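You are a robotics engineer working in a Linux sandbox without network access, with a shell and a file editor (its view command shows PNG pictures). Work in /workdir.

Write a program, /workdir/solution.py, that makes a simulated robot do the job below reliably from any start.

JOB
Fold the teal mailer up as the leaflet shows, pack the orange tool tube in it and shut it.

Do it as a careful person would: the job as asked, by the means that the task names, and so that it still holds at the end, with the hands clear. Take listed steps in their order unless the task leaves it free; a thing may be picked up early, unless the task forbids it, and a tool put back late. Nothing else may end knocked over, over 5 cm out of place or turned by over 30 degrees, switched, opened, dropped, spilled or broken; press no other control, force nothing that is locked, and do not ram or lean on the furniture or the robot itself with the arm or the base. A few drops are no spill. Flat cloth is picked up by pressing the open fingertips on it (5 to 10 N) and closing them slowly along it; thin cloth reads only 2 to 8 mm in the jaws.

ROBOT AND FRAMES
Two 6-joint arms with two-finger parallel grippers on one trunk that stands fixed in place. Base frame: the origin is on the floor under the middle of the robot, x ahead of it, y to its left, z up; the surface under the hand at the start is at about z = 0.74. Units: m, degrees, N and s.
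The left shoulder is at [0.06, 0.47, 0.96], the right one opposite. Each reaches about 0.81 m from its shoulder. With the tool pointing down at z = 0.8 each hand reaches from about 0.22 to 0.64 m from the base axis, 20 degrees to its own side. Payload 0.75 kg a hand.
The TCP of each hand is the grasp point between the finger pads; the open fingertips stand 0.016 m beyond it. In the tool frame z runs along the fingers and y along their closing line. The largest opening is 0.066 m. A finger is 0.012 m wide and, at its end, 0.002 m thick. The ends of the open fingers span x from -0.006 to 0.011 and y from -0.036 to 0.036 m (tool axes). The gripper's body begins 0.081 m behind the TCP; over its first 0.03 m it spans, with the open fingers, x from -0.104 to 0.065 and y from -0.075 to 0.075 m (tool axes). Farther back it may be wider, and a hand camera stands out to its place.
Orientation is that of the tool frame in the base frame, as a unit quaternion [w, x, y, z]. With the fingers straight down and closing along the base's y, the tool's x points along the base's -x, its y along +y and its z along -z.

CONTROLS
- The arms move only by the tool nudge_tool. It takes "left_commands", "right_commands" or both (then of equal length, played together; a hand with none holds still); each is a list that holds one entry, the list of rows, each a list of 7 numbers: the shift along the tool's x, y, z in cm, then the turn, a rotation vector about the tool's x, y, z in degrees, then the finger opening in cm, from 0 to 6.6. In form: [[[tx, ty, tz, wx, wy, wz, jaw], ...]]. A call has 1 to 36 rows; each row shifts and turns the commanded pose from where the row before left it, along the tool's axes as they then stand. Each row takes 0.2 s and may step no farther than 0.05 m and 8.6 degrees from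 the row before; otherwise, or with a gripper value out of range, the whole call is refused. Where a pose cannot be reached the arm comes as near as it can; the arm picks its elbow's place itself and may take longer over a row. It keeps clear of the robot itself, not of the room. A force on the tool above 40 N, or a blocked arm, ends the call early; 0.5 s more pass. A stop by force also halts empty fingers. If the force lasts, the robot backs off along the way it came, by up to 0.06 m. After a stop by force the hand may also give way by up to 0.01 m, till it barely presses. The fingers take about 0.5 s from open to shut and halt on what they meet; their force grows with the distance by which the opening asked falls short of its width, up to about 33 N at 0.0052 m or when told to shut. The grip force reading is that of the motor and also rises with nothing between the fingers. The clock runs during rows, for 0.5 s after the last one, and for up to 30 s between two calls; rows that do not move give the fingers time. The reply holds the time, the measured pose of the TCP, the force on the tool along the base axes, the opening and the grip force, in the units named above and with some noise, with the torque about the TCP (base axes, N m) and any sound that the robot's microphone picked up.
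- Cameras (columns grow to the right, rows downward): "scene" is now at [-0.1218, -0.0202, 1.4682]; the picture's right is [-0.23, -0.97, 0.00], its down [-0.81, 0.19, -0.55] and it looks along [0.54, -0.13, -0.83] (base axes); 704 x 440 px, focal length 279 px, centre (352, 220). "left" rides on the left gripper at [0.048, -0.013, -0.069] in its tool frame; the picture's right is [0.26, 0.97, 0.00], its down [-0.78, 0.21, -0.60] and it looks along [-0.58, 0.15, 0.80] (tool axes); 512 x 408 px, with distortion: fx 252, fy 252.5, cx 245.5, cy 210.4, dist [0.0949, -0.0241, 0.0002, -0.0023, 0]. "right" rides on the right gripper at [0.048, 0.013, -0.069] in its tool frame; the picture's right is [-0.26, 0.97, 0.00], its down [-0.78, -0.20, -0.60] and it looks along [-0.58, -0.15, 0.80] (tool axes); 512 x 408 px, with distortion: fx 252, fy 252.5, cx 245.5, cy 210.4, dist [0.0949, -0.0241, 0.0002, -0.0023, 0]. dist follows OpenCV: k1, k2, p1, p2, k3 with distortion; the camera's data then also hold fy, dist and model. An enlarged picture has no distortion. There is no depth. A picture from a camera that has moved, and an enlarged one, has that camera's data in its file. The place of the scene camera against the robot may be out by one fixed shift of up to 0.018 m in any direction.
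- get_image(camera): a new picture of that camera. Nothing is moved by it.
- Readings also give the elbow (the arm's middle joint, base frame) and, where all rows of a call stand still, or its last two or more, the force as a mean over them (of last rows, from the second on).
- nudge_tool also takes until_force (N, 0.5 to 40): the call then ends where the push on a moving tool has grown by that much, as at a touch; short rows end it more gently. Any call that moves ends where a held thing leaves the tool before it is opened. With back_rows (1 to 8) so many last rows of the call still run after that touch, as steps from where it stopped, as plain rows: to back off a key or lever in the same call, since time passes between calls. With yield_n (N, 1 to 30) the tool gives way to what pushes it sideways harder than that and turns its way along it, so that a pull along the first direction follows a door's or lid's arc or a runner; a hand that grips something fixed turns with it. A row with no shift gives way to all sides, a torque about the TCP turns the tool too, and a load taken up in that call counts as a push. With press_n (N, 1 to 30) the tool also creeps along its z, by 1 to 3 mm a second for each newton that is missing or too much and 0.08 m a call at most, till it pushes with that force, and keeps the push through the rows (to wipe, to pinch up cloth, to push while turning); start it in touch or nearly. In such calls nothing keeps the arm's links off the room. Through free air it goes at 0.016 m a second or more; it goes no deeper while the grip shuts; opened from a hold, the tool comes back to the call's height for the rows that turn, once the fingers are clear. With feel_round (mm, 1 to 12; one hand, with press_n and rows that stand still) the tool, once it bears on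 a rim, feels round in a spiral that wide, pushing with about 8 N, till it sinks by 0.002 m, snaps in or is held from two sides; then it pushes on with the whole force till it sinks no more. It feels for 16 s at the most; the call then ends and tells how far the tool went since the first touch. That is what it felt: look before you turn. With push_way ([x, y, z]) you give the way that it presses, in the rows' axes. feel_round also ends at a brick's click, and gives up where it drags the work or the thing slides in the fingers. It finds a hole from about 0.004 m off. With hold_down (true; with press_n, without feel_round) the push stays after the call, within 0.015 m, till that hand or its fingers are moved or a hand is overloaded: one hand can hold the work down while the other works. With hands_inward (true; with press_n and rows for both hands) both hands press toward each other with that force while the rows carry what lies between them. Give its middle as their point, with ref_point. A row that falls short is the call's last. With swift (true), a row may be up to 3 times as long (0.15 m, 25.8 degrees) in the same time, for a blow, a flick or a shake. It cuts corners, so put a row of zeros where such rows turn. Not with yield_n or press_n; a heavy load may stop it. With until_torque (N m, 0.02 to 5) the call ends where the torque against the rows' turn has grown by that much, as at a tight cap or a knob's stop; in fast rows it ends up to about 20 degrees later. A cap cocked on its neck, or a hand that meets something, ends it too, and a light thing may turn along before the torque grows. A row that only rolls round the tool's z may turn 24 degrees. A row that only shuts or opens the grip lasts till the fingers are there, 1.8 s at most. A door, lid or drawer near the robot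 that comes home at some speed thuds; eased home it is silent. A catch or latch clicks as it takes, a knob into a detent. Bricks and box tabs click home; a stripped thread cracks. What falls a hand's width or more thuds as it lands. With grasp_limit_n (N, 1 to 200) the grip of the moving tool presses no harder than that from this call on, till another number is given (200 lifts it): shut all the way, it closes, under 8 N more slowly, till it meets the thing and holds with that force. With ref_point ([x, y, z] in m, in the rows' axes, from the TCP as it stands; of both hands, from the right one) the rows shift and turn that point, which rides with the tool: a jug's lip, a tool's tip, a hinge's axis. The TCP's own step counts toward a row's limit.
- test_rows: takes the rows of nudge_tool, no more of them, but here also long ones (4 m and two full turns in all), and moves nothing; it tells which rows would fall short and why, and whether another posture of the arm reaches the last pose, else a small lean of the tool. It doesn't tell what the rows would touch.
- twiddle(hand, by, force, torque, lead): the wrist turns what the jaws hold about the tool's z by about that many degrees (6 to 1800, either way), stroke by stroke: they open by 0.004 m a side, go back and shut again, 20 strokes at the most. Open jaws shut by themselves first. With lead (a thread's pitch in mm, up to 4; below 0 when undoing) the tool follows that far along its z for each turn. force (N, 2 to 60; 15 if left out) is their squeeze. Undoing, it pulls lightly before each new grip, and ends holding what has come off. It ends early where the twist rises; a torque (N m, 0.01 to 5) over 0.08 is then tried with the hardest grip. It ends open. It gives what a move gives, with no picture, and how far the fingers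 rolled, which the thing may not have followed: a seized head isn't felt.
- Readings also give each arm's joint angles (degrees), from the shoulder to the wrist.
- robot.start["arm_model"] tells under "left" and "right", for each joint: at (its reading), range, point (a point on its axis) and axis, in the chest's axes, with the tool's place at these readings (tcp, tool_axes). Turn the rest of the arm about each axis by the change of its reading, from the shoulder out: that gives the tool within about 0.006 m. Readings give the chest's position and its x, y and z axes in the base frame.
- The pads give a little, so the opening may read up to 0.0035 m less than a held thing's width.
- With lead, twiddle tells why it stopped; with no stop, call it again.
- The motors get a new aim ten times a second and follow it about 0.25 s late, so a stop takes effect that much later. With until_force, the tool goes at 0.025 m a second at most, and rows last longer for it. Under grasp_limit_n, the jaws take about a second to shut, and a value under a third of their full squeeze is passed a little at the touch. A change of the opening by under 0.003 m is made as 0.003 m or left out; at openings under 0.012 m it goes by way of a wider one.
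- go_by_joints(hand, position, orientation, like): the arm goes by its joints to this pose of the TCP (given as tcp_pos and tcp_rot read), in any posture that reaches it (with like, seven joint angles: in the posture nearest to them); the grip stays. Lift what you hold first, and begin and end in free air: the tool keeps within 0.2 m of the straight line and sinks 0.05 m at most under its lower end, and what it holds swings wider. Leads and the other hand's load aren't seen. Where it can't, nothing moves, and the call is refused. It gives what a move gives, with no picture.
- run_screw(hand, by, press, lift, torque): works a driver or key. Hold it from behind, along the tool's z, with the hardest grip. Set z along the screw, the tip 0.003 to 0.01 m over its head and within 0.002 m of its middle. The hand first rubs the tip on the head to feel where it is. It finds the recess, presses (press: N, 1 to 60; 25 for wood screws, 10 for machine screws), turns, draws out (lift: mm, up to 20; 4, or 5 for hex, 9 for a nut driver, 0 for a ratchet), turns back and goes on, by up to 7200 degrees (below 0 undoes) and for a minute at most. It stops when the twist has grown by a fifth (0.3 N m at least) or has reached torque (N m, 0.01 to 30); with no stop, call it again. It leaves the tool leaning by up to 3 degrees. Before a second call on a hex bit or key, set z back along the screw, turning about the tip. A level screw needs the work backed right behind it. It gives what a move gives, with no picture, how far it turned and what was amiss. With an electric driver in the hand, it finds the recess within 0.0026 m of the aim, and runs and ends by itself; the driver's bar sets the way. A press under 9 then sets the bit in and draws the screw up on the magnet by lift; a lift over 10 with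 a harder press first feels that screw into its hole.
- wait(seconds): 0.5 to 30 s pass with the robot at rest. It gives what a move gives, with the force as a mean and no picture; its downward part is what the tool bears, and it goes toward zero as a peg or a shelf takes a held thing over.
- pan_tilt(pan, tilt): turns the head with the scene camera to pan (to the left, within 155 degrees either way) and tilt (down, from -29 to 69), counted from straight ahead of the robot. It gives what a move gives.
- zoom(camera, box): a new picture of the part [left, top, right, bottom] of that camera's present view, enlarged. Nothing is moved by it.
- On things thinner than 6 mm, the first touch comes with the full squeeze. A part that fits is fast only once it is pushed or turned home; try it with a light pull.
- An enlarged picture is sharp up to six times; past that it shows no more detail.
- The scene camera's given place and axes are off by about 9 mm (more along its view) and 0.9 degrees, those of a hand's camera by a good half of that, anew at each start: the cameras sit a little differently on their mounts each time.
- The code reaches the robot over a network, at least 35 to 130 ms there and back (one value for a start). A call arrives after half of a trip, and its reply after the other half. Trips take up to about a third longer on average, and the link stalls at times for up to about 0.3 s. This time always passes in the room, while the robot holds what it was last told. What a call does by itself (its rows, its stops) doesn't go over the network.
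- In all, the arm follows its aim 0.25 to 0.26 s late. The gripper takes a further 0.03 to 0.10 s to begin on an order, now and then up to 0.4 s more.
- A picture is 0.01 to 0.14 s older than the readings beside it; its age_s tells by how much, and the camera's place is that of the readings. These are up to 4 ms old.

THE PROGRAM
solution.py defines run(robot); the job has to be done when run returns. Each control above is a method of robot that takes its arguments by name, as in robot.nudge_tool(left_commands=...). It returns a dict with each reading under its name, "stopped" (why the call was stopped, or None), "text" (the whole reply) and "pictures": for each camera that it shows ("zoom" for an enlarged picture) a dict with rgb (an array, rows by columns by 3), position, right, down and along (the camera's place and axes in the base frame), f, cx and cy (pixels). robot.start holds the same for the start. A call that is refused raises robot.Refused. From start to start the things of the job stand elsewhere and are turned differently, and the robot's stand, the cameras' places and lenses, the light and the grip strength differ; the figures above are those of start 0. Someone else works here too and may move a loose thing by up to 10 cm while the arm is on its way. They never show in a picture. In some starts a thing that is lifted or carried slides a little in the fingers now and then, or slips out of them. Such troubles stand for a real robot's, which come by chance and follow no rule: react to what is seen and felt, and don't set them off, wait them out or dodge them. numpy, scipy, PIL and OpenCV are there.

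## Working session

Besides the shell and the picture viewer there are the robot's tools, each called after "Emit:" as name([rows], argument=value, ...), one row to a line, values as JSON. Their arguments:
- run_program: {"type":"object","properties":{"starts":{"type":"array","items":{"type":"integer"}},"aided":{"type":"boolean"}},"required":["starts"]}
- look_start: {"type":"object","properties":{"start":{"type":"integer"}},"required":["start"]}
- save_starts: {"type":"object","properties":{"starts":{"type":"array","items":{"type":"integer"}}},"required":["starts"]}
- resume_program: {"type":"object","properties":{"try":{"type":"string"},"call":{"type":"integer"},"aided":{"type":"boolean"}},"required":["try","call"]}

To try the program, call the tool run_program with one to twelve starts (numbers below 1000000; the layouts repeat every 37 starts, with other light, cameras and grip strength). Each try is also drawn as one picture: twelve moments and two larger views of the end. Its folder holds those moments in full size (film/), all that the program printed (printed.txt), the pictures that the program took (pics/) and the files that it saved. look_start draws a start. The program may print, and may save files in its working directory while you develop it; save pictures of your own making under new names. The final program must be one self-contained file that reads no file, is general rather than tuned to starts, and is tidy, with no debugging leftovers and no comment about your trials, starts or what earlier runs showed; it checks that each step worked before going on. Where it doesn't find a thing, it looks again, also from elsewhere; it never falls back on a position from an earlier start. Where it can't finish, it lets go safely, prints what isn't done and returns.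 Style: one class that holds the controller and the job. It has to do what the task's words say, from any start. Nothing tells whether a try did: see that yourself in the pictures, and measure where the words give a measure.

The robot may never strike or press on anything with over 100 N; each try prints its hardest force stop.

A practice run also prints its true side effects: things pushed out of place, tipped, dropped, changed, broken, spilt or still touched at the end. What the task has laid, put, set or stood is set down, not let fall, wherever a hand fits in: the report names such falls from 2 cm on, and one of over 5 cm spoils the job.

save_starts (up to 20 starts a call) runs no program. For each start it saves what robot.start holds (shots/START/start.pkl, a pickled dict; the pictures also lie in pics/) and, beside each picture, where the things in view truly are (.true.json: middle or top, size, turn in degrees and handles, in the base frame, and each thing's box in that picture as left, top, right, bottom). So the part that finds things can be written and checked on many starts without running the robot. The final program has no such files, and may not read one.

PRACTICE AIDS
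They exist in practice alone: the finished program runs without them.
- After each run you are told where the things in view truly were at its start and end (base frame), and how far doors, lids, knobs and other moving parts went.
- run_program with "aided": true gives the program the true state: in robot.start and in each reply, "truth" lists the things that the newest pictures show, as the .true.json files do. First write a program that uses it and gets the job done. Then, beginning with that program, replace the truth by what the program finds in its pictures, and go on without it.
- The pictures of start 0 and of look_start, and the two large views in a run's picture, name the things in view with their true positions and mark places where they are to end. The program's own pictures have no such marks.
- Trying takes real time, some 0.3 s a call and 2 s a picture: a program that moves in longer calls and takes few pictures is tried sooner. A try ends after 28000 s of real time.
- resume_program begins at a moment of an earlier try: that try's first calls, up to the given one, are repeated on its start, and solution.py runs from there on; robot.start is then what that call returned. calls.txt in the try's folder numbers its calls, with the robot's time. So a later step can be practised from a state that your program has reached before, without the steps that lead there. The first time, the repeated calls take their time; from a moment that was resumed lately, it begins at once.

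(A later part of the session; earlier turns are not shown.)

```bash
cd /workdir && cat ops.py harness.py solution.py
```

```text
from ctl import *
OTHER = {'left': 'right', 'right': 'left'}
class Ops(Ctl):
    def base(self, hand, p, R, jaw=0):
        flip = np.diag([1., SIDE[hand], 1])
        return flip @ p + TABLE * Z, flip @ R @ flip, jaw, np.zeros(3)

    def home(self, hand):
        return self.base(hand, [0.30, 0.27, 0.2], lean(90, 10))

    def go_home(self, *hands):
        self.move({h: [self.home(h)] for h in hands or SIDE})

    def rise(self, hand, mm):
        tip, R, _ = self.goal[hand]
        return tip + Z * mm / 1000, R, self.jaw[hand], np.zeros(3)

    def hold_down(self, spots, force=14):
        """Set closed fingertips on the card and press it to the table."""
        self.move({h: [self.at(h, (*p, 90), R), self.at(h, (*p, 12), R)] for h, (p, R) in spots.items()}, hold=1)
        self.move({h: [self.at(h, (*p, 2), R), self.at(h, (*p, 2), R, 0, -force * Z)] for h, (p, R) in spots.items()}, 30, 2)

    def let_go(self, *hands):
        self.move({h: [self.rise(h, 1), self.rise(h, 10)] for h in hands}, 40)
        self.move({h: [self.rise(h, 80), self.home(h)] for h in hands})

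    def slide(self, x, y, spot, R):
        self.hold_down({h: (spot, R) for h in SIDE}, 10)
        start, yaw = self.origin, np.degrees(rotvec(self.axes)[2])
        ways = {h: [] for h in SIDE}
        for k in np.linspace(0, 1, 7)[1:]:
            self.origin, self.axes = start + k * (np.array([x, y, TABLE]) - start), turn(Z, yaw * (1 - k))
            for h in SIDE:
                ways[h].append(self.at(h, (*spot, 2), R, 0, -10 * Z))
        self.move(ways, 50, 2)
        self.let_go(*SIDE)

    def pry(self, hand, hinge, out, length, top, tilt=15, roll=None):
        """Push the lower finger against a flat panel's cut edge and carry that edge up by friction."""
        o, hinge = np.array([cos(out), sin(out), 0]), np.array([*hinge, 0.])
        R = lean(out, tilt, out - 90 if roll is None else roll)
        finger = np.sign(R[:, 1] @ o)

        def spot(r, z, inward=0, down=0):
            return self.at(hand, hinge + o * r + Z * z, R, 66, -o * inward - Z * down, finger)

        def felt():
            p = self.where(hand, finger)
            return (p - hinge) @ o, p[2]

        self.move({hand: [spot(length + 10, 80), spot(length + 9, 10)]}, hold=1)
        self.move({hand: [spot(length + 7, 2), spot(length + 6, -2, 0, 3)]}, 30, 2)
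        _, z = felt()
        self.move({hand: [spot(length - 1.5, z - 0.8, 4, 1), spot(length - 1.5, z - 0.8, 9)]}, 20, 2)
        r = felt()[0] - 1.5
        self.note('pry', z, r + 1.5 - length)
        arc = [(a, np.interp(a, [20, 50], [9, 3])) for a in (4, 9, 14, 20, *np.linspace(28, top, 4))]
        self.move({hand: [spot(r * cos(a) + 1.5 * sin(a), z + 1.5 + r * sin(a) - 1.5 * cos(a), f * cos(a), f * sin(a))
                          for a, f in arc]}, 30, 5)
        self.note('top')
        self.move({hand: [spot((r + 12) * cos(top), (r + 12) * sin(top)), spot(length + 15, 25)]}, 80)

    def fork(self, hand, wall, r, v, jaw, ear, swing, lag=0, behind=2):
        """The outer fingertip behind the back wall at that angle, the hand reaching in from the side."""
        p = np.array([56.5, 0, 1.5]) + turn(-Y, wall) @ [r, v, -behind]
        return self.at(hand, p, turn(-Y, wall - lag) @ turn(X, ear) @ turn(Z, -swing) @ lean(90, 90), jaw, finger=1)

    def lift_back_wall(self, hand):
        holder = OTHER[hand]
        self.hold_down({holder: ((15, 25), lean(110, 35, 70))})
        self.pry(hand, (78, 90.5), 90, 53.5, 55)
        self.note('ear', shot=1)
        self.save('a')
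        R = lean(90, 52)
        self.move({hand: [self.at(hand, (92, 160, 12), R, 66, finger=1), self.at(hand, (92, 140, 5), R, 66, finger=1),
                          self.at(hand, (92, 102, 5), R, 66, finger=1)]}, 60)
        self.note('under', shot=1)
        way = lambda a: self.fork(hand, a, 38, np.interp(a, [0, 30], [101, 96]), 66, np.interp(a, [0, 90], [38, 20]),
                                  np.interp(a, [0, 70], [0, 28]), 0.2 * a, -3)
        for a0, a1 in ((0, 30), (30, 60), (60, 95)):
            self.move({hand: [way(a) for a in np.linspace(a0, a1, 4)[1:]]}, 40, 1, 25)
            self.note(f'arc {a1}', shot=1)
        self.reply = self.robot.wait(seconds=4)
        self.move({hand: [way(a) for a in (80, 60, 40)]}, 60)
        self.move({hand: [self.fork(hand, 40, 45, 170, 66, 30, 16, 8, -25)]})
        self.note('out', shot=1)
        self.move({hand: [self.rise(hand, 80), self.home(hand)]})
        self.let_go(holder)
        self.note('end', shot=1)

    def overfold_back_wall(self, hand, rest, top):
        holder = OTHER[hand]
        self.hold_down({holder: ((-40, 72), lean(100, 48, 100))})
        def way(a, v=80, r=41, behind=2):
            return self.fork(hand, a, r, v, np.interp(a, [70, 110], [45, 20]), np.interp(a, [45, 70, 120], [15, 3, -15]), 33,
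                             np.interp(a, [100, 147], [0, 17]), behind)
        self.jump(hand, self.home(hand), flipped=True)
        start = way(rest, 175, 90, 0)
        self.jump(hand, (start[0] + 0.08 * Z, *start[1:]), flipped=True)
        self.move({hand: [start, way(rest, 150, 70, 2), way(rest, 80, 41, 9)]}, 80)
        self.note('behind', shot=1)
        for a0, a1 in ((rest, 90), (90, 120), (120, top)):
            self.move({hand: [way(a) for a in np.linspace(a0, a1, 5)[1:]]}, 40, 1, 25)
            self.note(f'arc {a1}', shot=1)
        self.reply = self.robot.wait(seconds=8)
        self.move({hand: [way(a) for a in np.linspace(top, 78, 7)[1:]]}, 60)
        self.note('back', shot=1)
        self.move({hand: [way(78, 160, 85)]})
        self.move({hand: [self.rise(hand, 80)]})
        self.jump(hand, self.home(hand))
        self.let_go(holder)
        self.note('end', shot=1)
import sys,pickle,importlib; sys.path.insert(0,'/workdir')
import numpy as np
from ops import *
import ops
from dev import zoomat
np.set_printoptions(precision=3,suppress=True,linewidth=200)
ab=lambda k:''.join(w[0] for w in k.split())
class Dev(Ops):
    mock=False; half=55; aim=(20,0,50)
    def truth(s,r): return {t['name'].replace('teal mailer ',''):t for t in r.get('truth',[])}
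    def take(s,T):
        s.ang=getattr(s,'ang',{}); s.ang.update({k:t['now'] for k,t in T.items() if 'now' in t and (s.mock or 'teal' not in k)})
    def snap(s,aim=None,half=None):
        return s.truth(s.robot.reply() if s.mock else zoomat(s.robot,s.origin+s.axes@np.array(aim or s.aim)/1000,half or s.half,s.cam))
    def measure(s):
        T=s.snap(); s.take(T); t=T.get('teal mailer')
        if t: s.origin=np.array([*t['centre'][:2],0.74]); s.axes=turn(Z,t['yaw']+90)
        return T
    def note(s,tag,*a,shot=0,aim=None,half=None,**view):
        t=f"{tag} {' '.join(f'{x:.1f}' for x in a)}"
        if shot or s.mock:
            T=s.snap(aim,half); m=T.get('teal mailer')
            t+=' | '+' '.join(f"{ab(k)}={x['now']:.0f}" for k,x in sorted(T.items()) if abs(x.get('now',0))>0.5)
            if m: t+=f" | M{(1000*s.axes.T@(np.array(m['centre'])-s.origin)-[0,0,1.5]).round().astype(int)} {m['yaw']+90-np.degrees(rotvec(s.axes)[2]):.0f} t{m['tilt']}"
        for h in SIDE:
            e=1000*s.axes.T@(s.true_pose(h)[0]-s.goal[h][0])
            if np.linalg.norm(e)>3: t+=f' {h[0]}err{e.round().astype(int)}'
        if s.mock:
            t+=' '+s.robot.report()
            if shot: s.robot.shot(tag,**{**s.view,**view})
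        print(t)
    def save(s,name):
        d=dict(s.__dict__); d.pop('robot'); pickle.dump(d,open(name+'.pkl','wb')); print('SAVE',name,s.reply['t'])
    @classmethod
    def load(k,robot,path):
        s=k.__new__(k); s.__dict__.update(pickle.load(open(path,'rb'))); s.robot=robot; return s
def real18(robot):
    s=Dev(robot); s.cam=robot.start['pictures']['scene']
    s.offset={'left':np.radians([-0.1,0,-0.1,1.1,0,0.77]),'right':np.radians([0,-0.8,1.7,1.5,-3,5.67])}; s.resync()
    for h in('right','left'): s.jump(h,s.home(h))
    s.measure(); return s
def mocked(view={},**kw):
    import mock
    r=mock.Mock(**kw); Dev.mock=True; Dev.DROOP=0; Dev.sag=staticmethod(lambda h,q:np.zeros(6)); s=Dev(r); s.view=view
    for h in SIDE: s.jump(h,s.home(h))
    s.measure(); return s
def clearance(s,h,way,ang={},skip=(),near=None,other=True):
    """least gap (mm) of the hand at a waypoint to the things of the surrogate"""
    import mujoco
    r=s.robot; m=r.m
    if not hasattr(r,'d2'): r.d2=mujoco.MjData(m)
    d=r.d2; d.qpos[:]=r.d.qpos
    try: q=s.solve(h,way[0],way[1],np.array([0,.5,1.3,0,1.5,0]) if near is None else near)
    except Trouble: return -99,'reach',None
    d.qpos[r.ai[h]:r.ai[h]+8]=[*q,way[2]/2000,way[2]/2000]
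    for n,i in zip(r.N,r.qa):
        for k in(n,n.split(' ',1)[-1]):
            if k in ang: d.qpos[i]=np.radians(ang[k])
    mujoco.mj_kinematics(m,d); best=(40,'')
    for g in r.G[h]:
        for o in r.O+(r.G[OTHER[h]] if other else []):
            if 'finger' in r.names[g] and r.names[o] in skip: continue
            if r.names[o]!='table' and np.linalg.norm(d.geom_xpos[g]-d.geom_xpos[o])>m.geom_rbound[g]+m.geom_rbound[o]+0.04: continue
            e=1000*mujoco.mj_geomDistance(m,d,g,o,0.04,None)
            if 'finger' in r.names[g]: e=e*3+6
            if e<best[0] and e not in(0,6): best=(e,r.names[g].split()[1]+'|'+r.names[o])
    return round(best[0]),best[1],np.degrees(q).round().astype(int)
def search(s,h,cases,azs,tilts,rolls,jaw=0,finger=0,n=6,skip=('floor',),other=False):
    res=[]
    for az in azs:
      for tilt in tilts:
        for roll in rolls:
            c=min((clearance(s,h,s.at(h,p,lean(az,tilt,roll),jaw,finger=finger),ang,skip,other=other) for p,ang in cases),key=lambda c:c[0])
            if c[2] is not None and abs(c[2][[3,5]]).max()<160 and abs(c[2][4])>20 and c[2][2]>45: res.append((c[0],az,tilt,roll,c[1],c[2]))
    res.sort(key=lambda r:-r[0])
    for r in res[:n]: print('  ',*r)
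import sys; sys.path.insert(0,'/workdir')
from harness import *
def run(robot):
    s=real18(robot)
    s.slide(0.275,0,(10,125),lean(90,15)); s.note('slid',shot=1); s.measure(); s.save('s')
    s.lift_back_wall('left')
```

```bash
cd /workdir && cat mock.py vis.py m1.py
```

```text
"""My own rough surrogate of arms + blank, for designing paths offline."""
import numpy as np, mujoco, cv2, copy
from dev import *
from kin import *
KP=np.array([130,220,250,35,125,10.])
# name: parent, hinge point (u,v), axis, outline
def panels():
    D={'floor':(None,(0,0),None,[(-56.5,-93),(56.5,-93),(56.5,93),(-56.5,93)]),
     'front wall':('floor',(-56.5,0),(0,1),[(-56.5,-91.5),(-110.5,-91.5),(-110.5,91.5),(-56.5,91.5)]),
     'back wall':('floor',(56.5,0),(0,-1),[(56.5,-91.5),(109.7,-91.5),(109.7,91.5),(56.5,91.5)]),
     'lid':('back wall',(109.7,0),(0,-1),[(109.7,-83.5),(220.5,-83.5),(220.5,83.5),(109.7,83.5)]),
     'tuck flap':('lid',(219,0),(0,-1),[(219,-78),(247,-78),(262,-71),(267.5,-55),(267.5,55),(262,71),(247,78),(219,78)])}
    for n,s in(('left',1),('right',-1)):
        m=lambda P:[(u,s*v) for u,v in P]; ear=[(60,90.5),(60,141),(63,144),(92,144),(106.5,119),(108.5,90.5)]
        D[n+' front ear']=('front wall',(0,s*90.5),(s,0),m([(-u,v) for u,v in ear]))
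        D[n+' back ear']=('back wall',(0,s*90.5),(s,0),m(ear))
        D[n+' outer wall']=('floor',(0,s*93.5),(s,0),m([(-58.5,94.5),(58.5,94.5),(58.5,148.5),(-58.5,148.5)]))
        D[n+' wall top']=(n+' outer wall',(0,s*147),(s,0),m([(-54.5,147),(54.5,147),(54.5,154),(-54.5,154)]))
        D[n+' inner wall']=(n+' wall top',(0,s*154),(s,0),m([(-54.5,154),(54.5,154),(51.5,205.5),(-51.5,205.5)]))
        D[n+' lid wing']=('lid',(0,s*82.5),(s,0),m([(113,82.5),(117,98),(125,105.5),(143,119),(159,127),(198.5,127),(213.5,82.5)]))
    return D
PAN=panels()
f3=lambda a:' '.join(f'{x:.6g}' for x in np.ravel(a))
def build(x,y,yaw,tube,mu,up=False):
    A=[];
    def body(n):
        par,h,ax,o=PAN[n]; V=[(u-h[0],v-h[1],z) for u,v in o for z in(-1.5,1.5)]; A.append(f'<mesh name="{n}" vertex="{f3(np.array(V)/1000)}"/>')
        if par is None: t=f'<body name="{n}" pos="{x} {y} 0.7415" euler="0 0 {yaw}"><freejoint name="box"/>'
        else: t=f'<body name="{n}" pos="{f3(np.r_[np.subtract(h,PAN[par][1]),0]/1000)}"><joint name="{n}" axis="{ax[0]} {ax[1]} 0" range="-20 172" armature="2e-5" damping="0.002"/>'
        t+=f'<geom name="{n}" type="mesh" mesh="{n}" density="150" friction="{mu}" rgba="0.2 0.7 0.7 1"/>'
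        return t+''.join(body(k) for k in PAN if PAN[k][0]==n)+'</body>'
    B=body('floor'); ACT=''
    for s in(1,-1):
        V=[(xx,s*yy,16-d) for d,xs,ys in((0,(-0.7,10),(0,1.6)),(60,(-21,24),(4.5,26)),(88,(-27,30),(7,26))) for xx in xs for yy in ys]
        A.append(f'<mesh name="f{s}" vertex="{f3(np.array(V)/1000)}"/>')
    for h in SH:
        g=lambda n,lo,hi:f'<geom name="{h} {n}" class="arm" type="box" pos="{f3((np.add(lo,hi)/2*[1,1,-1]+[0,0,16])/1000)}" size="{f3(np.subtract(hi,lo)/2000)}"/>'
        fl=[0.27,3.6,1.8,0.09,0.39,0.026]; J=lambda i,ax:f'<joint name="{h}{i}" axis="{ax}" armature="{[.2,.4,.3,.02,.05,.005][i]}" frictionloss="{fl[i]}" damping="{KP[i]*0.12}"/>'
        cy=13*(-1 if h=='left' else 1)
        B+=f'''<body pos="{f3(SH[h])}" gravcomp="1">{J(0,"0 0 1")}{J(1,"0 1 0")}<geom name="{h} upper" class="arm" type="capsule" fromto="0 0 0 0 0 .3" size=".025"/>
        <body pos=".06 0 .3" euler="0 -90 0" gravcomp="1">{J(2,"0 1 0")}<geom name="{h} fore" class="arm" type="capsule" fromto="0 0 0 .29 0 0" size=".028"/>
        <body pos=".3 0 0" gravcomp="1">{J(3,"1 0 0")}{J(4,"0 1 0")}{J(5,"1 0 0")}<inertial pos="0 0 0" mass=".1" diaginertia="1e-3 1e-3 1e-3"/>
        <body name="{h} tool" pos=".2 0 0" quat="{f3(qR(F))}" gravcomp="1">{g("rail",(-22,-77,88),(22,77,120))}{g("d405",(-108,-23,110),(-20,23,158))}{g("cam",(42,cy-12,85),(66,cy+12,110))}{g("wrist",(-25,-25,120),(25,25,225))}'''
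        for s in(1,-1):
            B+=f'<body gravcomp="1"><joint name="{h} f{s}" type="slide" axis="0 {s} 0" range="0 .034" damping="60" armature=".3"/><geom name="{h} finger{s}" class="arm" type="mesh" mesh="f{s}" contype="{2 if h=="left" else 4}" friction="1.0"/></body>'
        B+='</body></body></body></body>'
        ACT+=''.join(f'<position joint="{h}{i}" kp="{KP[i]}"/>' for i in range(6))+''.join(f'<position joint="{h} f{s}" kp="12000" forcerange="-30 30"/>' for s in(1,-1))
    EQ=''.join(f'<joint joint1="{h} f1" joint2="{h} f-1" solref=".004 1" solimp=".99 .999 .001"/>' for h in SH)
    return f'''<mujoco><option timestep="0.002" integrator="implicitfast" cone="elliptic" impratio="10"/>
    <default><geom solref=".004 1" solimp=".98 .999 .001"/><default class="arm"><geom density="300" contype="2" conaffinity="1" rgba=".3 .3 .3 1" friction="1.0"/></default></default>
    <asset>{"".join(A)}</asset><worldbody><geom name="table" type="plane" size="2 2 .1" pos="0 0 .74" friction="{mu}" rgba=".8 .65 .4 1"/>
    <geom name="deck" type="box" pos="0 0 .8115" size=".195 .6 .0215" rgba=".45 .45 .5 1"/>
    <geom name="leaflet" type="box" pos="{0.595 if x<0.28 or up else 0.66} 0 .84" euler="0 18 0" size=".002 .16 .105" rgba="1 1 1 1"/>
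    <body name="tube" pos="{tube[0]} {tube[1]} .7535" euler="0 0 {tube[2]}"><freejoint name="tube"/><geom name="tube" type="box" size=".0655 .0135 .0135" mass=".1" friction="{mu}" rgba="1 .5 0 1"/></body>
    {B}</worldbody><equality>{EQ}</equality><actuator>{ACT}</actuator></mujoco>'''
class Mock:
    class Refused(Exception): pass
    def __init__(s,x=0.275,y=0,yaw=0,tube=(0.47,0.3,0),ang={},mu=0.5,k=1.0):
        s.m=m=mujoco.MjModel.from_xml_string(build(x,y,yaw,tube,mu,ang.get("back wall",0)>50)); s.d=d=mujoco.MjData(m)
        s.N=[n for n in PAN if n!='floor']; s.ji=[m.joint(n).id for n in s.N]; s.qa=m.jnt_qposadr[s.ji]
        ln=[np.ptp(np.array(PAN[n][3])[:,0 if PAN[n][2][0] else 1])/1000 for n in s.N]; m.jnt_stiffness[s.ji]=k*np.array(ln)
        for n,a in ang.items():
            for nn,i in zip(s.N,s.qa):
                if nn==n or nn.split(' ',1)[-1]==n: d.qpos[i]=m.qpos_spring[i]=np.radians(a)
        s.cmd={}; s.qc={}; s.jaw={}; s.ai={h:m.jnt_qposadr[m.joint(h+'0').id] for h in SH}; s.hits={}; s.near={}; s.frames=[]; s.fmax=0
        for h,sg in(('left',1),('right',-1)):
            s.cmd[h]=(np.array([0.3,0.35*sg,1.0]),R0); s.qc[h]=ik(h,*s.cmd[h]); s.jaw[h]=0.066; d.qpos[s.ai[h]:s.ai[h]+8]=[*s.qc[h],.033,.033]
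        s.names=[m.geom(i).name for i in range(m.ngeom)]
        s.G={h:[i for i,n in enumerate(s.names) if n.startswith(h) and n.split()[1] in('rail','d405','cam','wrist','fore','finger1','finger-1')] for h in SH}
        s.O=[i for i,n in enumerate(s.names) if n in PAN or n in('deck','leaflet','table')]
        s.step({},0.3); s.start=s.reply()
    def step(s,tg,T):
        m,d=s.m,s.d; n=int(round(T/0.02)); q0={h:s.qc[h].copy() for h in SH}
        for k in range(1,n+1):
            for i,h in enumerate(SH):
                if h in tg:
                    s.qc[h]=q0[h]+(tg[h][0]-q0[h])*k/n
                    s.jaw[h]+=np.clip((tg[h][1] if tg[h][1]>0 else -0.006)-s.jaw[h],-0.003,0.003)
                d.ctrl[8*i:8*i+8]=[*s.qc[h],s.jaw[h]/2,s.jaw[h]/2]
            mujoco.mj_step(m,d,10)
            a=d.qpos[s.qa]; r=m.qpos_spring[s.qa]
            r=r+(a-r>0.25)*np.maximum(0.6*a-r,0)*0.02/1.0; m.qpos_spring[s.qa]=np.minimum(r,a+0.56)
        f=np.zeros(6)
        for i in range(d.ncon):
            c=d.contact[i]; a,b=s.names[c.geom1],s.names[c.geom2]; mujoco.mj_contactForce(m,d,i,f)
            if f[0]>0.05 and not('table' in(a,b) and(a in PAN or b in PAN or 'tube' in(a,b))): k=tuple(sorted((a,b))); s.hits[k]=max(s.hits.get(k,0),f[0])
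        if tg:
            for h in SH:
                for g in s.G[h]:
                    for o in (s.O if 'finger' not in s.names[g] else [])+(s.G['right'] if h=='left' else []):
                        lim=0.03 if o not in s.O else 0.008
                        if s.names[o]!='table' and np.linalg.norm(d.geom_xpos[g]-d.geom_xpos[o])>m.geom_rbound[g]+m.geom_rbound[o]+lim: continue
                        e=mujoco.mj_geomDistance(m,d,g,o,lim,None)
                        if e<lim and e!=0: k=(s.names[g],s.names[o]); s.near[k]=min(s.near.get(k,1),e)
    def reply(s):
        r={'stopped':None,'text':'','t':s.d.time,'pictures':{'scene':None}}
        for h in SH:
            q=s.d.qpos[s.ai[h]:s.ai[h]+8]; p,R=fk(h,q[:6]); a=np.degrees(q[:6])*SG[h]
            r[h+'_tcp_pos']=p; r[h+'_tcp_rot']=qR(R); r[h+'_joint angles']=[a[0],a[1],0,*a[2:]]; r[h+'_grip_width']=q[6]+q[7]
            r[h+'_contact_force']=np.linalg.lstsq(jac(h,q[:6]).T,KP*(q[:6]-s.qc[h]),rcond=None)[0][:3]
        b=s.d.body('floor'); R=b.xmat.reshape(3,3); t=s.d.body('tube'); Rt=t.xmat.reshape(3,3)
        r['truth']=[dict(name='teal mailer',centre=b.xpos.copy(),yaw=round(np.degrees(np.arctan2(R[1,0],R[0,0]))-90,1),tilt=round(np.degrees(np.arccos(min(1,R[2,2]))))),
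          dict(name='orange tool tube',centre=t.xpos.copy(),yaw=np.degrees(np.arctan2(Rt[1,0],Rt[0,0])))]+[dict(name='teal mailer '+n,now=np.degrees(s.d.qpos[i])) for n,i in zip(s.N,s.qa)]
        return r
    def nudge_tool(s,left_commands=None,right_commands=None,**kw):
        C={h:c[0] for h,c in(('left',left_commands),('right',right_commands)) if c}
        for i in range(len(next(iter(C.values())))):
            tg={}
            for h in C:
                w=np.array(C[h][i]); p,R=s.cmd[h]
                if np.linalg.norm(w[:3])>5 or np.linalg.norm(w[3:6])>8.6 and np.linalg.norm(w[3:5])>1e-6: raise s.Refused(f'row {w}')
                s.cmd[h]=(p+R@w[:3]/100,R@Ro.from_rotvec(np.radians(w[3:6])).as_matrix()); tg[h]=(ik(h,*s.cmd[h],s.qc[h]),w[6]/100)
            s.step(tg,0.2)
        s.step(tg,0.5); return s.reply()
    def go_by_joints(s,hand,position,orientation,like=None):
        s.cmd[hand]=(np.array(position),Rq(orientation)); q=ik(hand,*s.cmd[hand],np.radians(np.delete(like,2))*SG[hand]); s.qc[hand]=q; s.d.qpos[s.ai[hand]:s.ai[hand]+6]=q; s.step({},0.4); return s.reply()
    def wait(s,seconds): s.step({},min(seconds,4)); return s.reply()
    def report(s):
        ab=lambda k:k.replace('left','L').replace('right','R').replace(' wall','').replace(' lid wing',' wing').replace('finger','f')
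        t=' '.join(f'[{ab(a)}|{ab(b)} {f:.1f}N]' for (a,b),f in s.hits.items()); n=' '.join(f'[{ab(a)}|{ab(b)} {1000*e:.0f}]' for (a,b),e in s.near.items())
        s.hits={}; s.near={}; return t+(' NEAR '+n if n else '')
    def shot(s,tag='',az=200,el=35,at=None,half=0.2,W=330,H=250):
        m,d=s.m,s.d; at=d.body('floor').xpos+[0.01,0,0.07] if at is None else np.array(at)
        e=np.array([np.cos(np.radians(el))*np.cos(np.radians(az)),np.cos(np.radians(el))*np.sin(np.radians(az)),np.sin(np.radians(el))]); r=np.cross(-e,[0,0,1]); r/=np.linalg.norm(r); dn=np.cross(-e,r)
        X,Y=np.meshgrid(np.linspace(-half,half,W),np.linspace(-half*H/W,half*H/W,H)); V=(-2*e+X[...,None]*r+Y[...,None]*dn).reshape(-1,3); V/=np.linalg.norm(V,axis=1)[:,None]
        gid=np.zeros(W*H,'i4'); dist=np.zeros(W*H); nr=np.zeros(3*W*H); m.geom('deck').group=3; m.geom('leaflet').group=3
        mujoco.mj_multiRay(m,d,at+2*e,V.ravel(),np.array([1,1,1,0,0,0],'u1'),1,-1,gid,dist,nr,W*H,100.)
        sh=0.55+0.45*np.abs(nr.reshape(-1,3)@np.array([0.45,0.3,0.84])); im=(m.geom_rgba[gid,2::-1]*sh[:,None]*255).reshape(H,W,3); g=gid.reshape(H,W); im[g<0]=230
        im[1:][g[1:]!=g[:-1]]=0; im[:,1:][g[:,1:]!=g[:,:-1]]=0; im=im.astype('u1').copy(); cv2.putText(im,tag,(3,13),0,0.45,(0,0,255),1); s.frames.append(im)
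    def sheet(s,cols=4):
        F=s.frames+[s.frames[0]*0]*(-len(s.frames)%cols); cv2.imwrite('/workdir/m.png',np.vstack([np.hstack(F[i:i+cols]) for i in range(0,len(F),cols)]))
if __name__=='__main__':
    import time; t=time.time(); r=Mock(ang={'front wall':88,'back wall':88,'front ear':85,'back ear':85,'left outer wall':40,'left wall top':50,'left inner wall':50}); r.wait(3); print(time.time()-t,r.report())
    r.shot('a'); r.shot('b',az=180,el=10,half=0.5); print(time.time()-t); r.sheet(2)
import numpy as np, cv2
from scipy.spatial.transform import Rotation as Ro
from scipy.ndimage import map_coordinates, gaussian_filter
# half outline (u,v) mm, going from the front middle over the left side to the back middle
HALF=[[(-110.5,12),(-110.5,91.5)],[(-108.5,93),(-106.5,119),(-92,144),(-64,144)],
 [(-58.5,146),(-58.5,148.5)],[(-54.5,149),(-51.5,206.5),(-42,206.5)],[(-18,206.5),(18,206.5)],[(42,206.5),(51.5,206.5),(54.5,149)],
 [(64,144),(92,144),(106.5,119),(108.5,97)],[(117,98),(125,105.5),(143,119),(159,127),(198.5,127),(213.5,84.5)],[(222,78),(247,78)],[(267.5,55),(267.5,0)]]
SLOT=[[(18,85.5),(18,90.3),(42,90.3),(42,85.5),(18,85.5)][::-1],[(-42,85.5),(-42,90.3),(-18,90.3),(-18,85.5),(-42,85.5)][::-1]]
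def samples(lines,step=4):
    P=[];N=[];I=[];k=0
    for ln in lines:
        for a,b in zip(ln[:-1],ln[1:]):
            a=np.array(a,float);b=np.array(b,float);L=np.linalg.norm(b-a);t=(b-a)/L;n=np.array([-t[1],t[0]])
            for s in np.arange(2,L-1.9,step):
                for m in(1,-1): P.append([*((a+t*s)*[1,m]),0]);N.append([*(n*[1,m]),0]);I.append(k)
            k+=1
    return np.array(P)/1000,np.array(N),np.array(I)
EP,EN,EI=samples(HALF+SLOT)
def campose(c):
    R=np.c_[c['right'],c['down'],c['along']]; U,_,V=np.linalg.svd(R); return np.array(c['position']),U@V
def proj(c,X):
    x=X[...,0]/X[...,2]; y=X[...,1]/X[...,2]
    if 'dist' in c:
        k1,k2,p1,p2,k3=c['dist']; r=np.minimum(x*x+y*y,2.2); g=1+r*(k1+r*(k2+r*k3))
        x,y=x*g+2*p1*x*y+p2*(r+2*x*x),y*g+p1*(r+2*y*y)+2*p2*x*y
    return np.stack([c['cx']+c['f']*x,c['cy']+c.get('fy',c['f'])*y],-1)
OFF=0.5
def tealness(rgb):
    a=rgb.astype('f4'); return gaussian_filter((a[...,2]+a[...,1])/2-a[...,0],0.6), a.max(2)
def edges(c,T,X,Nn,rng):
    t,br=T; u=proj(c,X); n=proj(c,X+Nn*1e-4)-u
    e=np.cross(Nn,c['_up']); tt=proj(c,X+e*1e-4)-u; nn=np.stack([-tt[:,1],tt[:,0]],1); nn*=np.sign((nn*n).sum(1))[:,None]/np.linalg.norm(nn,axis=1)[:,None]
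    s=np.arange(-rng-4,rng+4.1,0.5); G=u[:,None]+nn[:,None]*s[None,:,None]-OFF
    pr=map_coordinates(t,[G[...,1],G[...,0]],order=1,cval=np.nan); b=map_coordinates(br,[G[...,1],G[...,0]],order=1)
    pr=np.maximum(pr,0)
    g=pr[:,:-4]-pr[:,4:]; g=np.nan_to_num(g); g[:,:6]=0; g[:,-6:]=0
    sc=g*np.exp(-0.5*(s[2:-2]/(rng+1e-9))**2); k=sc.argmax(1)+2; i=np.arange(len(k)); k=np.clip(k,7,len(s)-8)
    lvl=pr[i,k-6]; out=pr[i,k+6]
    w=np.stack([pr[i,k+j] for j in range(-6,7)],1)
    pos=s[k]-3.25+0.5*np.clip((w-out[:,None])/(lvl-out+1e-6)[:,None],0,1.1).sum(1)
    good=(X[:,2]>0.03)&(lvl>35)&(out<0.35*lvl)&np.isfinite(pos)&(b[i,np.minimum(k+14,len(s)-1)]>60)&(np.abs(X[:,:2]/X[:,2:]).max(1)<1.15)
    return u+nn*pos[:,None],nn,good
def fit(c,p,R,rngs=(30,20,12,6,4,3,3),P=EP,N=EN):
    # p,R: camera in blank frame
    T=tealness(c['rgb'])
    for rng in rngs:
        c['_up']=R[2]
        U,nn,good=edges(c,T,(P-p)@R,N@R,rng); U=U[good];nn=nn[good];Q=P[good]
        for it in range(6):
            f=lambda d:((proj(c,(Q-p-d[:3])@(Ro.from_rotvec(d[3:]).as_matrix()@R))-U)*nn).sum(1)
            r=f(np.zeros(6)); J=np.stack([(f(e*1e-5)-r)/1e-5 for e in np.eye(6)],1)
            w=1/(1+(r/max(0.4,rng/6))**2); H=J.T@(J*w[:,None])+np.diag([1e3]*3+[1e2]*3)*rng**2/9
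            d=-np.linalg.solve(H,J.T@(w*r)); p=p+d[:3]; R=Ro.from_rotvec(d[3:]).as_matrix()@R
    return p,R,dict(r=r,good=good,H=H,U=U,w=w)
def draw(c,p,R,info=None,P=EP):
    im=c['rgb'].copy(); X=(P-p)@R
    for u in proj(c,X[X[:,2]>0.03]):
        if abs(u).max()<2000: cv2.circle(im,(int(u[0]),int(u[1])),1,(255,0,0),-1)
    return im
from harness import *
s=mocked(dict(az=150,el=25,half=0.27),x=0.28)
for p in((-10,30,5),(-10,50,5),(5,50,5)):
    print(p); search(s,'right',[(p,{'back wall':a}) for a in(60,75,85)],range(60,131,10),range(20,56,5),range(-100,100,15),skip=('floor','table'),n=4)
s=mocked(dict(az=150,el=25,half=0.27),x=0.375,ang={'back wall':55})
print('holder B')
for p in((-45,72,5),(-30,72,5),(-95,50,5)):
    print(p);search(s,'right',[(p,{'back wall':a}) for a in(100,110,120,130,140)],range(80,170,10),range(20,56,5),range(-180,180,15),skip=('floor','table','front wall'),n=4)
```

View /workdir/start0/pics/000_scene.png

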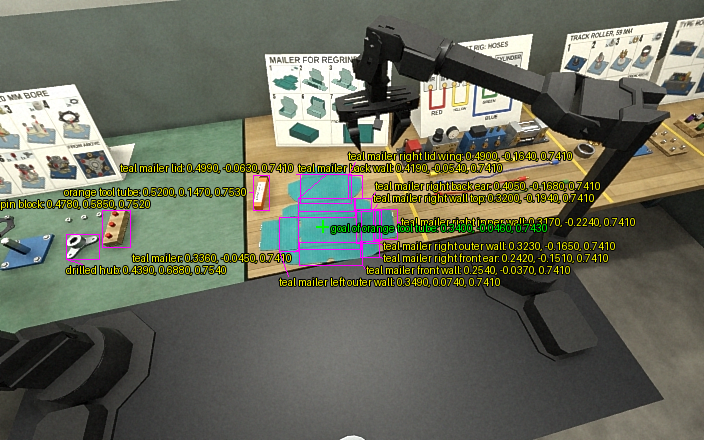

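```bash
cd /workdir && cat dev.py mont.py kin.py t3.py t5.py; ls runs; ls runs/024_start18 runs/024_start18/pics; cat runs/024_start18/printed.txt; nproc; free -g
```

```text
import numpy as np, time, os, sys, pickle, cv2
from scipy.spatial.transform import Rotation as Ro, Slerp
def Rq(q): return Ro.from_quat([q[1],q[2],q[3],q[0]]).as_matrix()
def qR(R):
    q=Ro.from_matrix(R).as_quat(); return [float(q[3]),float(q[0]),float(q[1]),float(q[2])]
def rot(ax,deg): return Ro.from_euler(ax,deg,degrees=True).as_matrix()
def rv(R): return np.degrees(Ro.from_matrix(R).as_rotvec())
R0=np.diag([-1.,1,-1])
np.set_printoptions(precision=4,suppress=True,linewidth=200)
def zoomat(robot,P,half=40,c=None):
    c=c or robot.start['pictures']['scene']
    d=np.array(P)-c['position']; z=d@c['along']
    u=c['cx']+c['f']*(d@c['right'])/z; v=c['cy']+c['f']*(d@c['down'])/z
    return robot.zoom(camera='scene',box=[u-half*1.6,v-half,u+half*1.6,v+half])
def load(png):
    import json
    d=json.load(open(png[:-4]+'.json')); d={k:(np.array(v) if isinstance(v,list) else v) for k,v in d.items()}
    d['rgb']=cv2.imread(png)[:,:,::-1].copy(); return d

TIP=np.array([0.0025,0,0.016])
def frame(z,x):
    z=np.array(z,float); z/=np.linalg.norm(z); x=np.array(x,float); x-=z*(x@z); x/=np.linalg.norm(x)
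    return np.c_[x,np.cross(z,x),z]
class Ctl:
    def __init__(s,robot):
        s.robot=robot; s.r=robot.start; s.cmd={}
        for h in('left','right'):
            s.cmd[h]=[np.array(s.r[h+'_tcp_pos']),Rq(s.r[h+'_tcp_rot']),6.6]
        s.cam=robot.start['pictures'].get('scene') if robot.start.get('pictures') else None
    def read(s,h): return np.array(s.r[h+'_tcp_pos']),Rq(s.r[h+'_tcp_rot'])
    def tip(s,h):
        p,R=s.read(h); return p+R@TIP
    def jump(s,h,tip,R):
        p=np.array(tip)-R@TIP
        s.r=s.robot.go_by_joints(hand=h,position=[float(a) for a in p],orientation=qR(R)); s.cmd[h][:2]=p,R
    def rows(s,h,way,v,w):
        p,R,j=s.cmd[h]; t=p+R@TIP; out=[]
        for t2,R2,j2 in way:
            t2=t if t2 is None else np.array(t2,float); R2=R if R2 is None else R2; j2=j if j2 is None else j2
            d=Ro.from_matrix(R.T@R2).as_rotvec()
            n=max(1,int(np.ceil(max(np.linalg.norm(t2-t)/(v*0.2),np.degrees(np.linalg.norm(d))/(w*0.2))-1e-6)))
            for k in range(1,n+1):
                Rk=R@Ro.from_rotvec(d*k/n).as_matrix(); out.append((t+(t2-t)*k/n-Rk@TIP,Rk,j2))
            t,R,j=t2,R2,j2
        return out
    def go(s,v=0.1,w=35,hold=0,kw={},**ways):
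        P={h:s.rows(h,way,v,w) for h,way in ways.items()}
        n=max(len(a) for a in P.values())+hold
        for h in P: P[h]+= [P[h][-1]]*(n-len(P[h]))
        for i in range(0,n,36):
            args={}
            for h in P:
                rows=[]
                for p,R,j in P[h][i:i+36]:
                    p0,R1,_=s.cmd[h]
                    rows.append([float(a) for a in (*(100*R1.T@(p-p0)),*rv(R1.T@R),j)]); s.cmd[h]=[p,R,j]
                args[h+'_commands']=[rows]
            s.r=s.robot.nudge_tool(**args,**kw)
            if s.r['stopped']: print('STOP',s.r['stopped']); break
        return s.r
    def truth(s,r): return {t['name'].replace('teal mailer ',''):t for t in r.get('truth',[])}
    def setM(s,r):
        t=s.truth(r)['teal mailer']; s.c=np.array([*t['centre'][:2],0.74]); s.M=rot('z',t['yaw']+90)
    def W(s,u,v,z): return s.c+s.M@np.array([u,v,z])/1000
    def L(s,p): return 1000*s.M.T@(p-s.c)
    def look(s,tag='',at=(30,0,30),half=60,hs=('left','right')):
        r=zoomat(s.robot,s.W(*at),half,s.cam); T=s.truth(r)
        ab=lambda k:''.join(w[0] for w in k.split())
        m=T.get('teal mailer')
        print(tag,'|',' '.join(f"{ab(k)}={t['now']:.0f}" for k,t in sorted(T.items()) if 'now' in t), '| M',m and (s.L(np.array(m['centre'])).round(0),m['yaw'],m['tilt']),
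          '|',' '.join(f"{h[0]}:{s.L(s.tip(h)).round(1)} F{(s.M.T@s.r[h+'_contact_force']).round(1)}" for h in hs))
        return T
import sys
from PIL import Image, ImageDraw
def mont(files, cols=2, out='/workdir/m.png', scale=1.0):
    ims=[Image.open(f).convert('RGB') for f in files]
    ims=[i.resize((int(i.width*scale),int(i.height*scale)),Image.LANCZOS) if scale!=1 else i for i in ims]
    w=max(i.width for i in ims); h=max(i.height for i in ims)
    rows=(len(ims)+cols-1)//cols
    W=Image.new('RGB',(w*cols,h*rows))
    for k,i in enumerate(ims):
        W.paste(i,((k%cols)*w,(k//cols)*h))
        d=ImageDraw.Draw(W); d.rectangle([(k%cols)*w,(k//cols)*h,(k%cols)*w+110,(k//cols)*h+12],fill=(0,0,0)); d.text(((k%cols)*w+2,(k//cols)*h),files[k].split('/')[-1],fill=(255,255,0))
    W.save(out)
if __name__=='__main__':
    mont(sys.argv[3:],int(sys.argv[1]),scale=float(sys.argv[2]))
import numpy as np
from scipy.spatial.transform import Rotation as Ro
def Rx(a): c,s=np.cos(a),np.sin(a); return np.array([[1,0,0],[0,c,-s],[0,s,c]])
def Ry(a): c,s=np.cos(a),np.sin(a); return np.array([[c,0,s],[0,1,0],[-s,0,c]])
def Rz(a): c,s=np.cos(a),np.sin(a); return np.array([[c,-s,0],[s,c,0],[0,0,1]])
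SH={'left':np.array([0.06,0.47,0.96]),'right':np.array([0.06,-0.47,0.96])}
SG={'left':np.array([-1,1,1,-1,1,-1.]),'right':np.ones(6)}
F=np.array([[0,0,1],[0,1,0],[-1,0,0.]])
LO=np.radians([-175,-104,2,-175,-105,-175]); HI=np.radians([175,70,178,175,126,175])
LT=0.2
def qread(r,h):
    a=r[h+'_joint angles']; return np.radians([a[0],a[1],a[3],a[4],a[5],a[6]])*SG[h]
def fk(h,q,full=False):
    p0=SH[h]; A=Rz(q[0]); B=A@Ry(q[1]); e=p0+B@[0.06,0,0.3]
    C=B@Ry(q[2]-np.pi/2); w=e+C[:,0]*0.3; D=C@Rx(q[3]); E=D@Ry(q[4]); G=E@Rx(q[5]); p=w+LT*G[:,0]; R=G@F
    if not full: return p,R
    ax=np.array([A[:,2],B[:,1],C[:,1],C[:,0],D[:,1],E[:,0]]); pt=np.array([p0,p0,e,w,w,w])
    return p,R,ax,pt
def jac(h,q,P=None):
    p,R,ax,pt=fk(h,q,True); P=p if P is None else P
    return np.vstack([np.cross(ax,P-pt).T,ax.T])
def ik(h,p,R,near=None):
    w=p-LT*R[:,2]-SH[h]; q1=np.arctan2(w[1],w[0]); r=np.hypot(w[0],w[1]); d=np.linalg.norm(w); a=np.hypot(.06,.3); b=.3
    if d>a+b: return None
    g=np.arccos((a*a+d*d-b*b)/(2*a*d)); el=np.pi-np.arccos((a*a+b*b-d*d)/(2*a*b)); o=np.arctan2(.06,.3)
    q2=np.arctan2(r,w[2])-g-o; q3=el+o
    C=Rz(q1)@Ry(q2+q3-np.pi/2); N=C.T@R@F.T
    q5=np.arccos(np.clip(N[0,0],-1,1)); q4=np.arctan2(N[1,0],-N[2,0]); q6=np.arctan2(N[0,1],N[0,2])
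    S=[np.array([q1,q2,q3,q4,q5,q6]),np.array([q1,q2,q3,q4-np.pi*np.sign(q4),-q5,q6-np.pi*np.sign(q6)])]
    return S[0] if near is None else min(S,key=lambda s:np.abs(s-near).sum())
def ok(q): return q is not None and (q>LO).all() and (q<HI).all()
from dev import *; from kin import *
from scipy.optimize import least_squares
out=pickle.load(open('cal.pkl','rb'))
def grav(h,q):
    p,R,ax,pt=fk(h,q,True); e=pt[2]; w=pt[3]
    ms=[(0.8,SH[h]+0.7*(e-SH[h]),1),(0.4,e+0.35*(w-e),2),(0.41,e+0.85*(w-e),3),(0.115,w+0.045*R[:,2],4),(0.25,w+0.09*R[:,2],5),(0.42,w+R[:,2]*0.1-0.034*R[:,0],5),(0.17,w+R[:,2]*0.155,5)]
    t=np.zeros(6)
    for m,c,k in ms:
        for j in range(k+1): t[j]+=ax[j]@np.cross(c-pt[j],[0,0,-9.81*m])
    return t
def prep(D,h):
    D=[d for d in D if d['h']==h]; prev=None
    for d in D:
        pr,Rr=np.array(d['r'][h+'_tcp_pos']),Rq(d['r'][h+'_tcp_rot']); d['q']=qread(d['r'],h)
        d['qc']=ik(h,*d['cmd'][:2],d['q']); d['g']=grav(h,d['q']); d['dq']=np.sign(d['q']-prev) if prev is not None else np.zeros(6); prev=d['q']
        d['mp']=Rr.T@(d['p0']-pr); d['mR']=Rr.T@d['R0']; d['pr']=pr; d['Rr']=Rr
    return [d for d in D if d['n']>100 and d['res']<0.5]
def res(x,D,h,mode):
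    r=[]
    for d in D:
        dq=x[:6].copy()
        if 'g' in mode: dq+=x[12:18]*d['g']
        if 's' in mode: dq+=x[18:24]*np.tanh(d['g']/0.02)
        if 'd' in mode: dq+=x[24:30]*d['dq']
        if 'k' in mode: dq+=x[36:42]*(d['q']-[0,0.5,1.3,0,1,0])
        p0,Ra=fk(h,d['q']); p,R=fk(h,d['q']+dq); p=p+d['pr']-p0; R=R@Ra.T@d['Rr']
        if 'b' in mode: B=Ro.from_rotvec(x[33:36]).as_matrix(); p=B@(p-SH[h])+SH[h]+x[30:33]; R=B@R
        pc=p+R@(d['mp']+x[6:9]); Rc=R@Ro.from_rotvec(x[9:12]).as_matrix()@d['mR']
        r.append(np.r_[(pc-d['pw'])*1000,rv(Rc@d['Rw'].T)*3])
    return np.r_[np.array(r).ravel(),x*10]
if __name__=='__main__':
  for s in out:
    for h in('left','right'):
        D=prep(out[s],h)
        e=np.degrees([d['qc']-d['q'] for d in D]); dq=np.array([d['dq'] for d in D])
        print(s,h,len(D),'cmd-read mean',e.mean(0).round(2),'dir',(e*dq).mean(0).round(2),'rest',(e-e.mean(0)-dq*(e*dq).mean(0)).std(0).round(2))
        for mode in('','g','gs','gsd','gsb','gsk'):
            f=least_squares(res,np.zeros(42),args=(D,h,mode),loss='soft_l1'); r=f.fun[:-42].reshape(-1,6); x=f.x
            print('  ',mode,r.std(0).round(2),'off',np.degrees(x[:6]).round(1),'cam',(x[6:9]*1000).round(1),np.degrees(x[9:12]).round(1),*[(k,np.degrees(x[a:a+6]).round(2)) for k,a in (('g',12),('s',18),('d',24),('b',30),('k',36)) if k in mode[-1:] or mode=='gs' and k=='g'])
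from t3 import *; from vis import *
ims=[]; obs=[]
for s in out:
    log,st=pickle.load(open(f'runs/006_start{s}/log.pkl','rb'))
    for h in('left','right'):
        D=prep(out[s],h); x=least_squares(res,np.zeros(42),args=(D,h,'g'),loss='soft_l1').x
        cs=[e[1]['pictures'][h] for e in log if e[0]==h]
        g=np.percentile([c['rgb'].max(2) for c in cs],70,axis=0)
        mp=D[0]['mp']+x[6:9]; mR=Ro.from_rotvec(x[9:12]).as_matrix()@D[0]['mR']
        obs.append((cs[0],g,mp,mR,D[0]['r'][h+'_grip_width']))
# silhouette lines of a finger: A(+x outer edge), chisel edge, B(-x inner edge)
def lines(m,w,sg):
    xa,xb,z,ya,yb,ax,ay,bx,by=m; d=np.linspace(0.002,0.022,10)[:,None]; t=np.linspace(0.15,0.85,6)[:,None]
    A=np.array([xa,w/2+ya,z])+d*[ax,ay,-1]; B=np.array([xb,w/2+yb,z])+d*[bx,by,-1]
    C=np.array([xa,w/2+yb,z])*t+(1-t)*np.array([xb,w/2+yb,z])
    return np.vstack([A,C,B])*[1,sg,1]
from scipy.ndimage import distance_transform_edt as edt
SD=[]
for c,g,mp,mR,w in obs:
    G=cv2.resize(g.astype('f4'),None,fx=4,fy=4,interpolation=cv2.INTER_CUBIC); k=G<105
    SD.append(gaussian_filter(edt(~k)-edt(k),1.5)/4)
def pix(x,i):
    c,g,mp,mR,w=obs[i]; Z=Rz(x[9+i]); dp=x[13+3*i:16+3*i]
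    P=np.vstack([lines(x[:9],w,s) for s in(1,-1)])
    return proj(c,(P-Z@mp-dp)@(Z@mR))
def r2(x):
    r=[]
    for i in range(4):
        u=pix(x,i)*4-0.5; r.append(map_coordinates(SD[i],[u[:,1],u[:,0]],order=1))
    return np.r_[np.concatenate(r),x[13:]*1500,(x[:9]-m0)*[100,100,1500,300,300,2,2,2,2]]
m0=np.array([0.0085,-0.0015,0.016,0.0015,0,0.23,0.43,-0.38,0.08])
f=least_squares(r2,np.r_[m0,0,-0.05,0,0,np.zeros(12)],loss='soft_l1',x_scale=np.r_[[1e-3]*5,[0.05]*4,[0.02]*4,[1e-3]*12],diff_step=None)
print(f.x[:5]*1000,f.x[5:9],np.degrees(f.x[9:13]),f.x[13:]*1000,f.fun[:208].std(),[o[4] for o in obs])
for i in range(4):
    im=cv2.cvtColor(cv2.resize(obs[i][1].astype('u1'),None,fx=3,fy=3),cv2.COLOR_GRAY2BGR)
    for u in pix(f.x,i)*3: cv2.circle(im,(int(u[0]),int(u[1])),2,(0,0,255),-1)
    ims.append(im[300:800,250:1250])
cv2.imwrite('m.png',np.vstack([np.hstack(ims[:2]),np.hstack(ims[2:])]))
002_start4
003_start4
004_start4
005_start18
006_start1
006_start18
007_start18
008_start18
009_start18
010_start18
011_start18
012_start18
013_start18
014_start18
015_start18
016_start18
017_start18
018_start18
019_start1
019_start18
019_start4
020_start4
021_start4
022_start18
023_start18
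024_start18
runs/024_start18:
a.pkl
b.pkl
calls.txt
film
film.png
pics
printed.txt
s.pkl
solution.py

runs/024_start18/pics:
000_left.json
000_left.png
000_right.json
000_right.png
000_scene.json
000_scene.png
003_zoom.json
003_zoom.png
011_zoom.json
011_zoom.png
012_zoom.json
012_zoom.png
023_zoom.json
023_zoom.png
029_zoom.json
029_zoom.png
031_zoom.json
031_zoom.png
034_zoom.json
034_zoom.png
036_zoom.json
036_zoom.png
038_zoom.json
038_zoom.png
044_zoom.json
044_zoom.png
049_zoom.json
049_zoom.png
slid  |  | M[ 8 -5  1] 1 t0 lerr[ 3 -3 -1]
SAVE s 15.7
pry 0.5 0.2 rerr[3 1 0]
top  rerr[3 0 0]
ear  | lbe=25 | M[1 0 0] -1 t0 rerr[3 0 0]
SAVE a 32.6
fork 2.5 | lbe=40 | M[ 0 -2  0] -1 t0
arc 30  | bw=10 lbe=42 row=1 | M[-2  0  2] 1 t1 lerr[ 1  2 -4]
arc 60  | bw=29 lbe=32 row=1 | M[-2  0  2] 1 t1 lerr[ 4  3 -5]
arc 90  | bw=64 lbe=9 rlw=-1 row=2 | M[ 0 -1  3] 0 t2 lerr[ 6  7 -5]
arc 106  | bw=78 lbe=1 rlw=-20 row=2 | M[-1  0  4] 0 t2 lerr[10  9 -5]
out  | bw=39 lbe=22 rlw=-9 row=1 | M[ 0 -1  0] 0 t0 lerr[ 1 -3 -4]
end  | lbe=22 rlw=-9 row=1 | M[ 0 -1  0] 0 t0
SAVE b 67.5
2
               total        used        free      shared  buff/cache   available
Mem:               3           0           3           0           0           3
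Swap:              0           0           0
```

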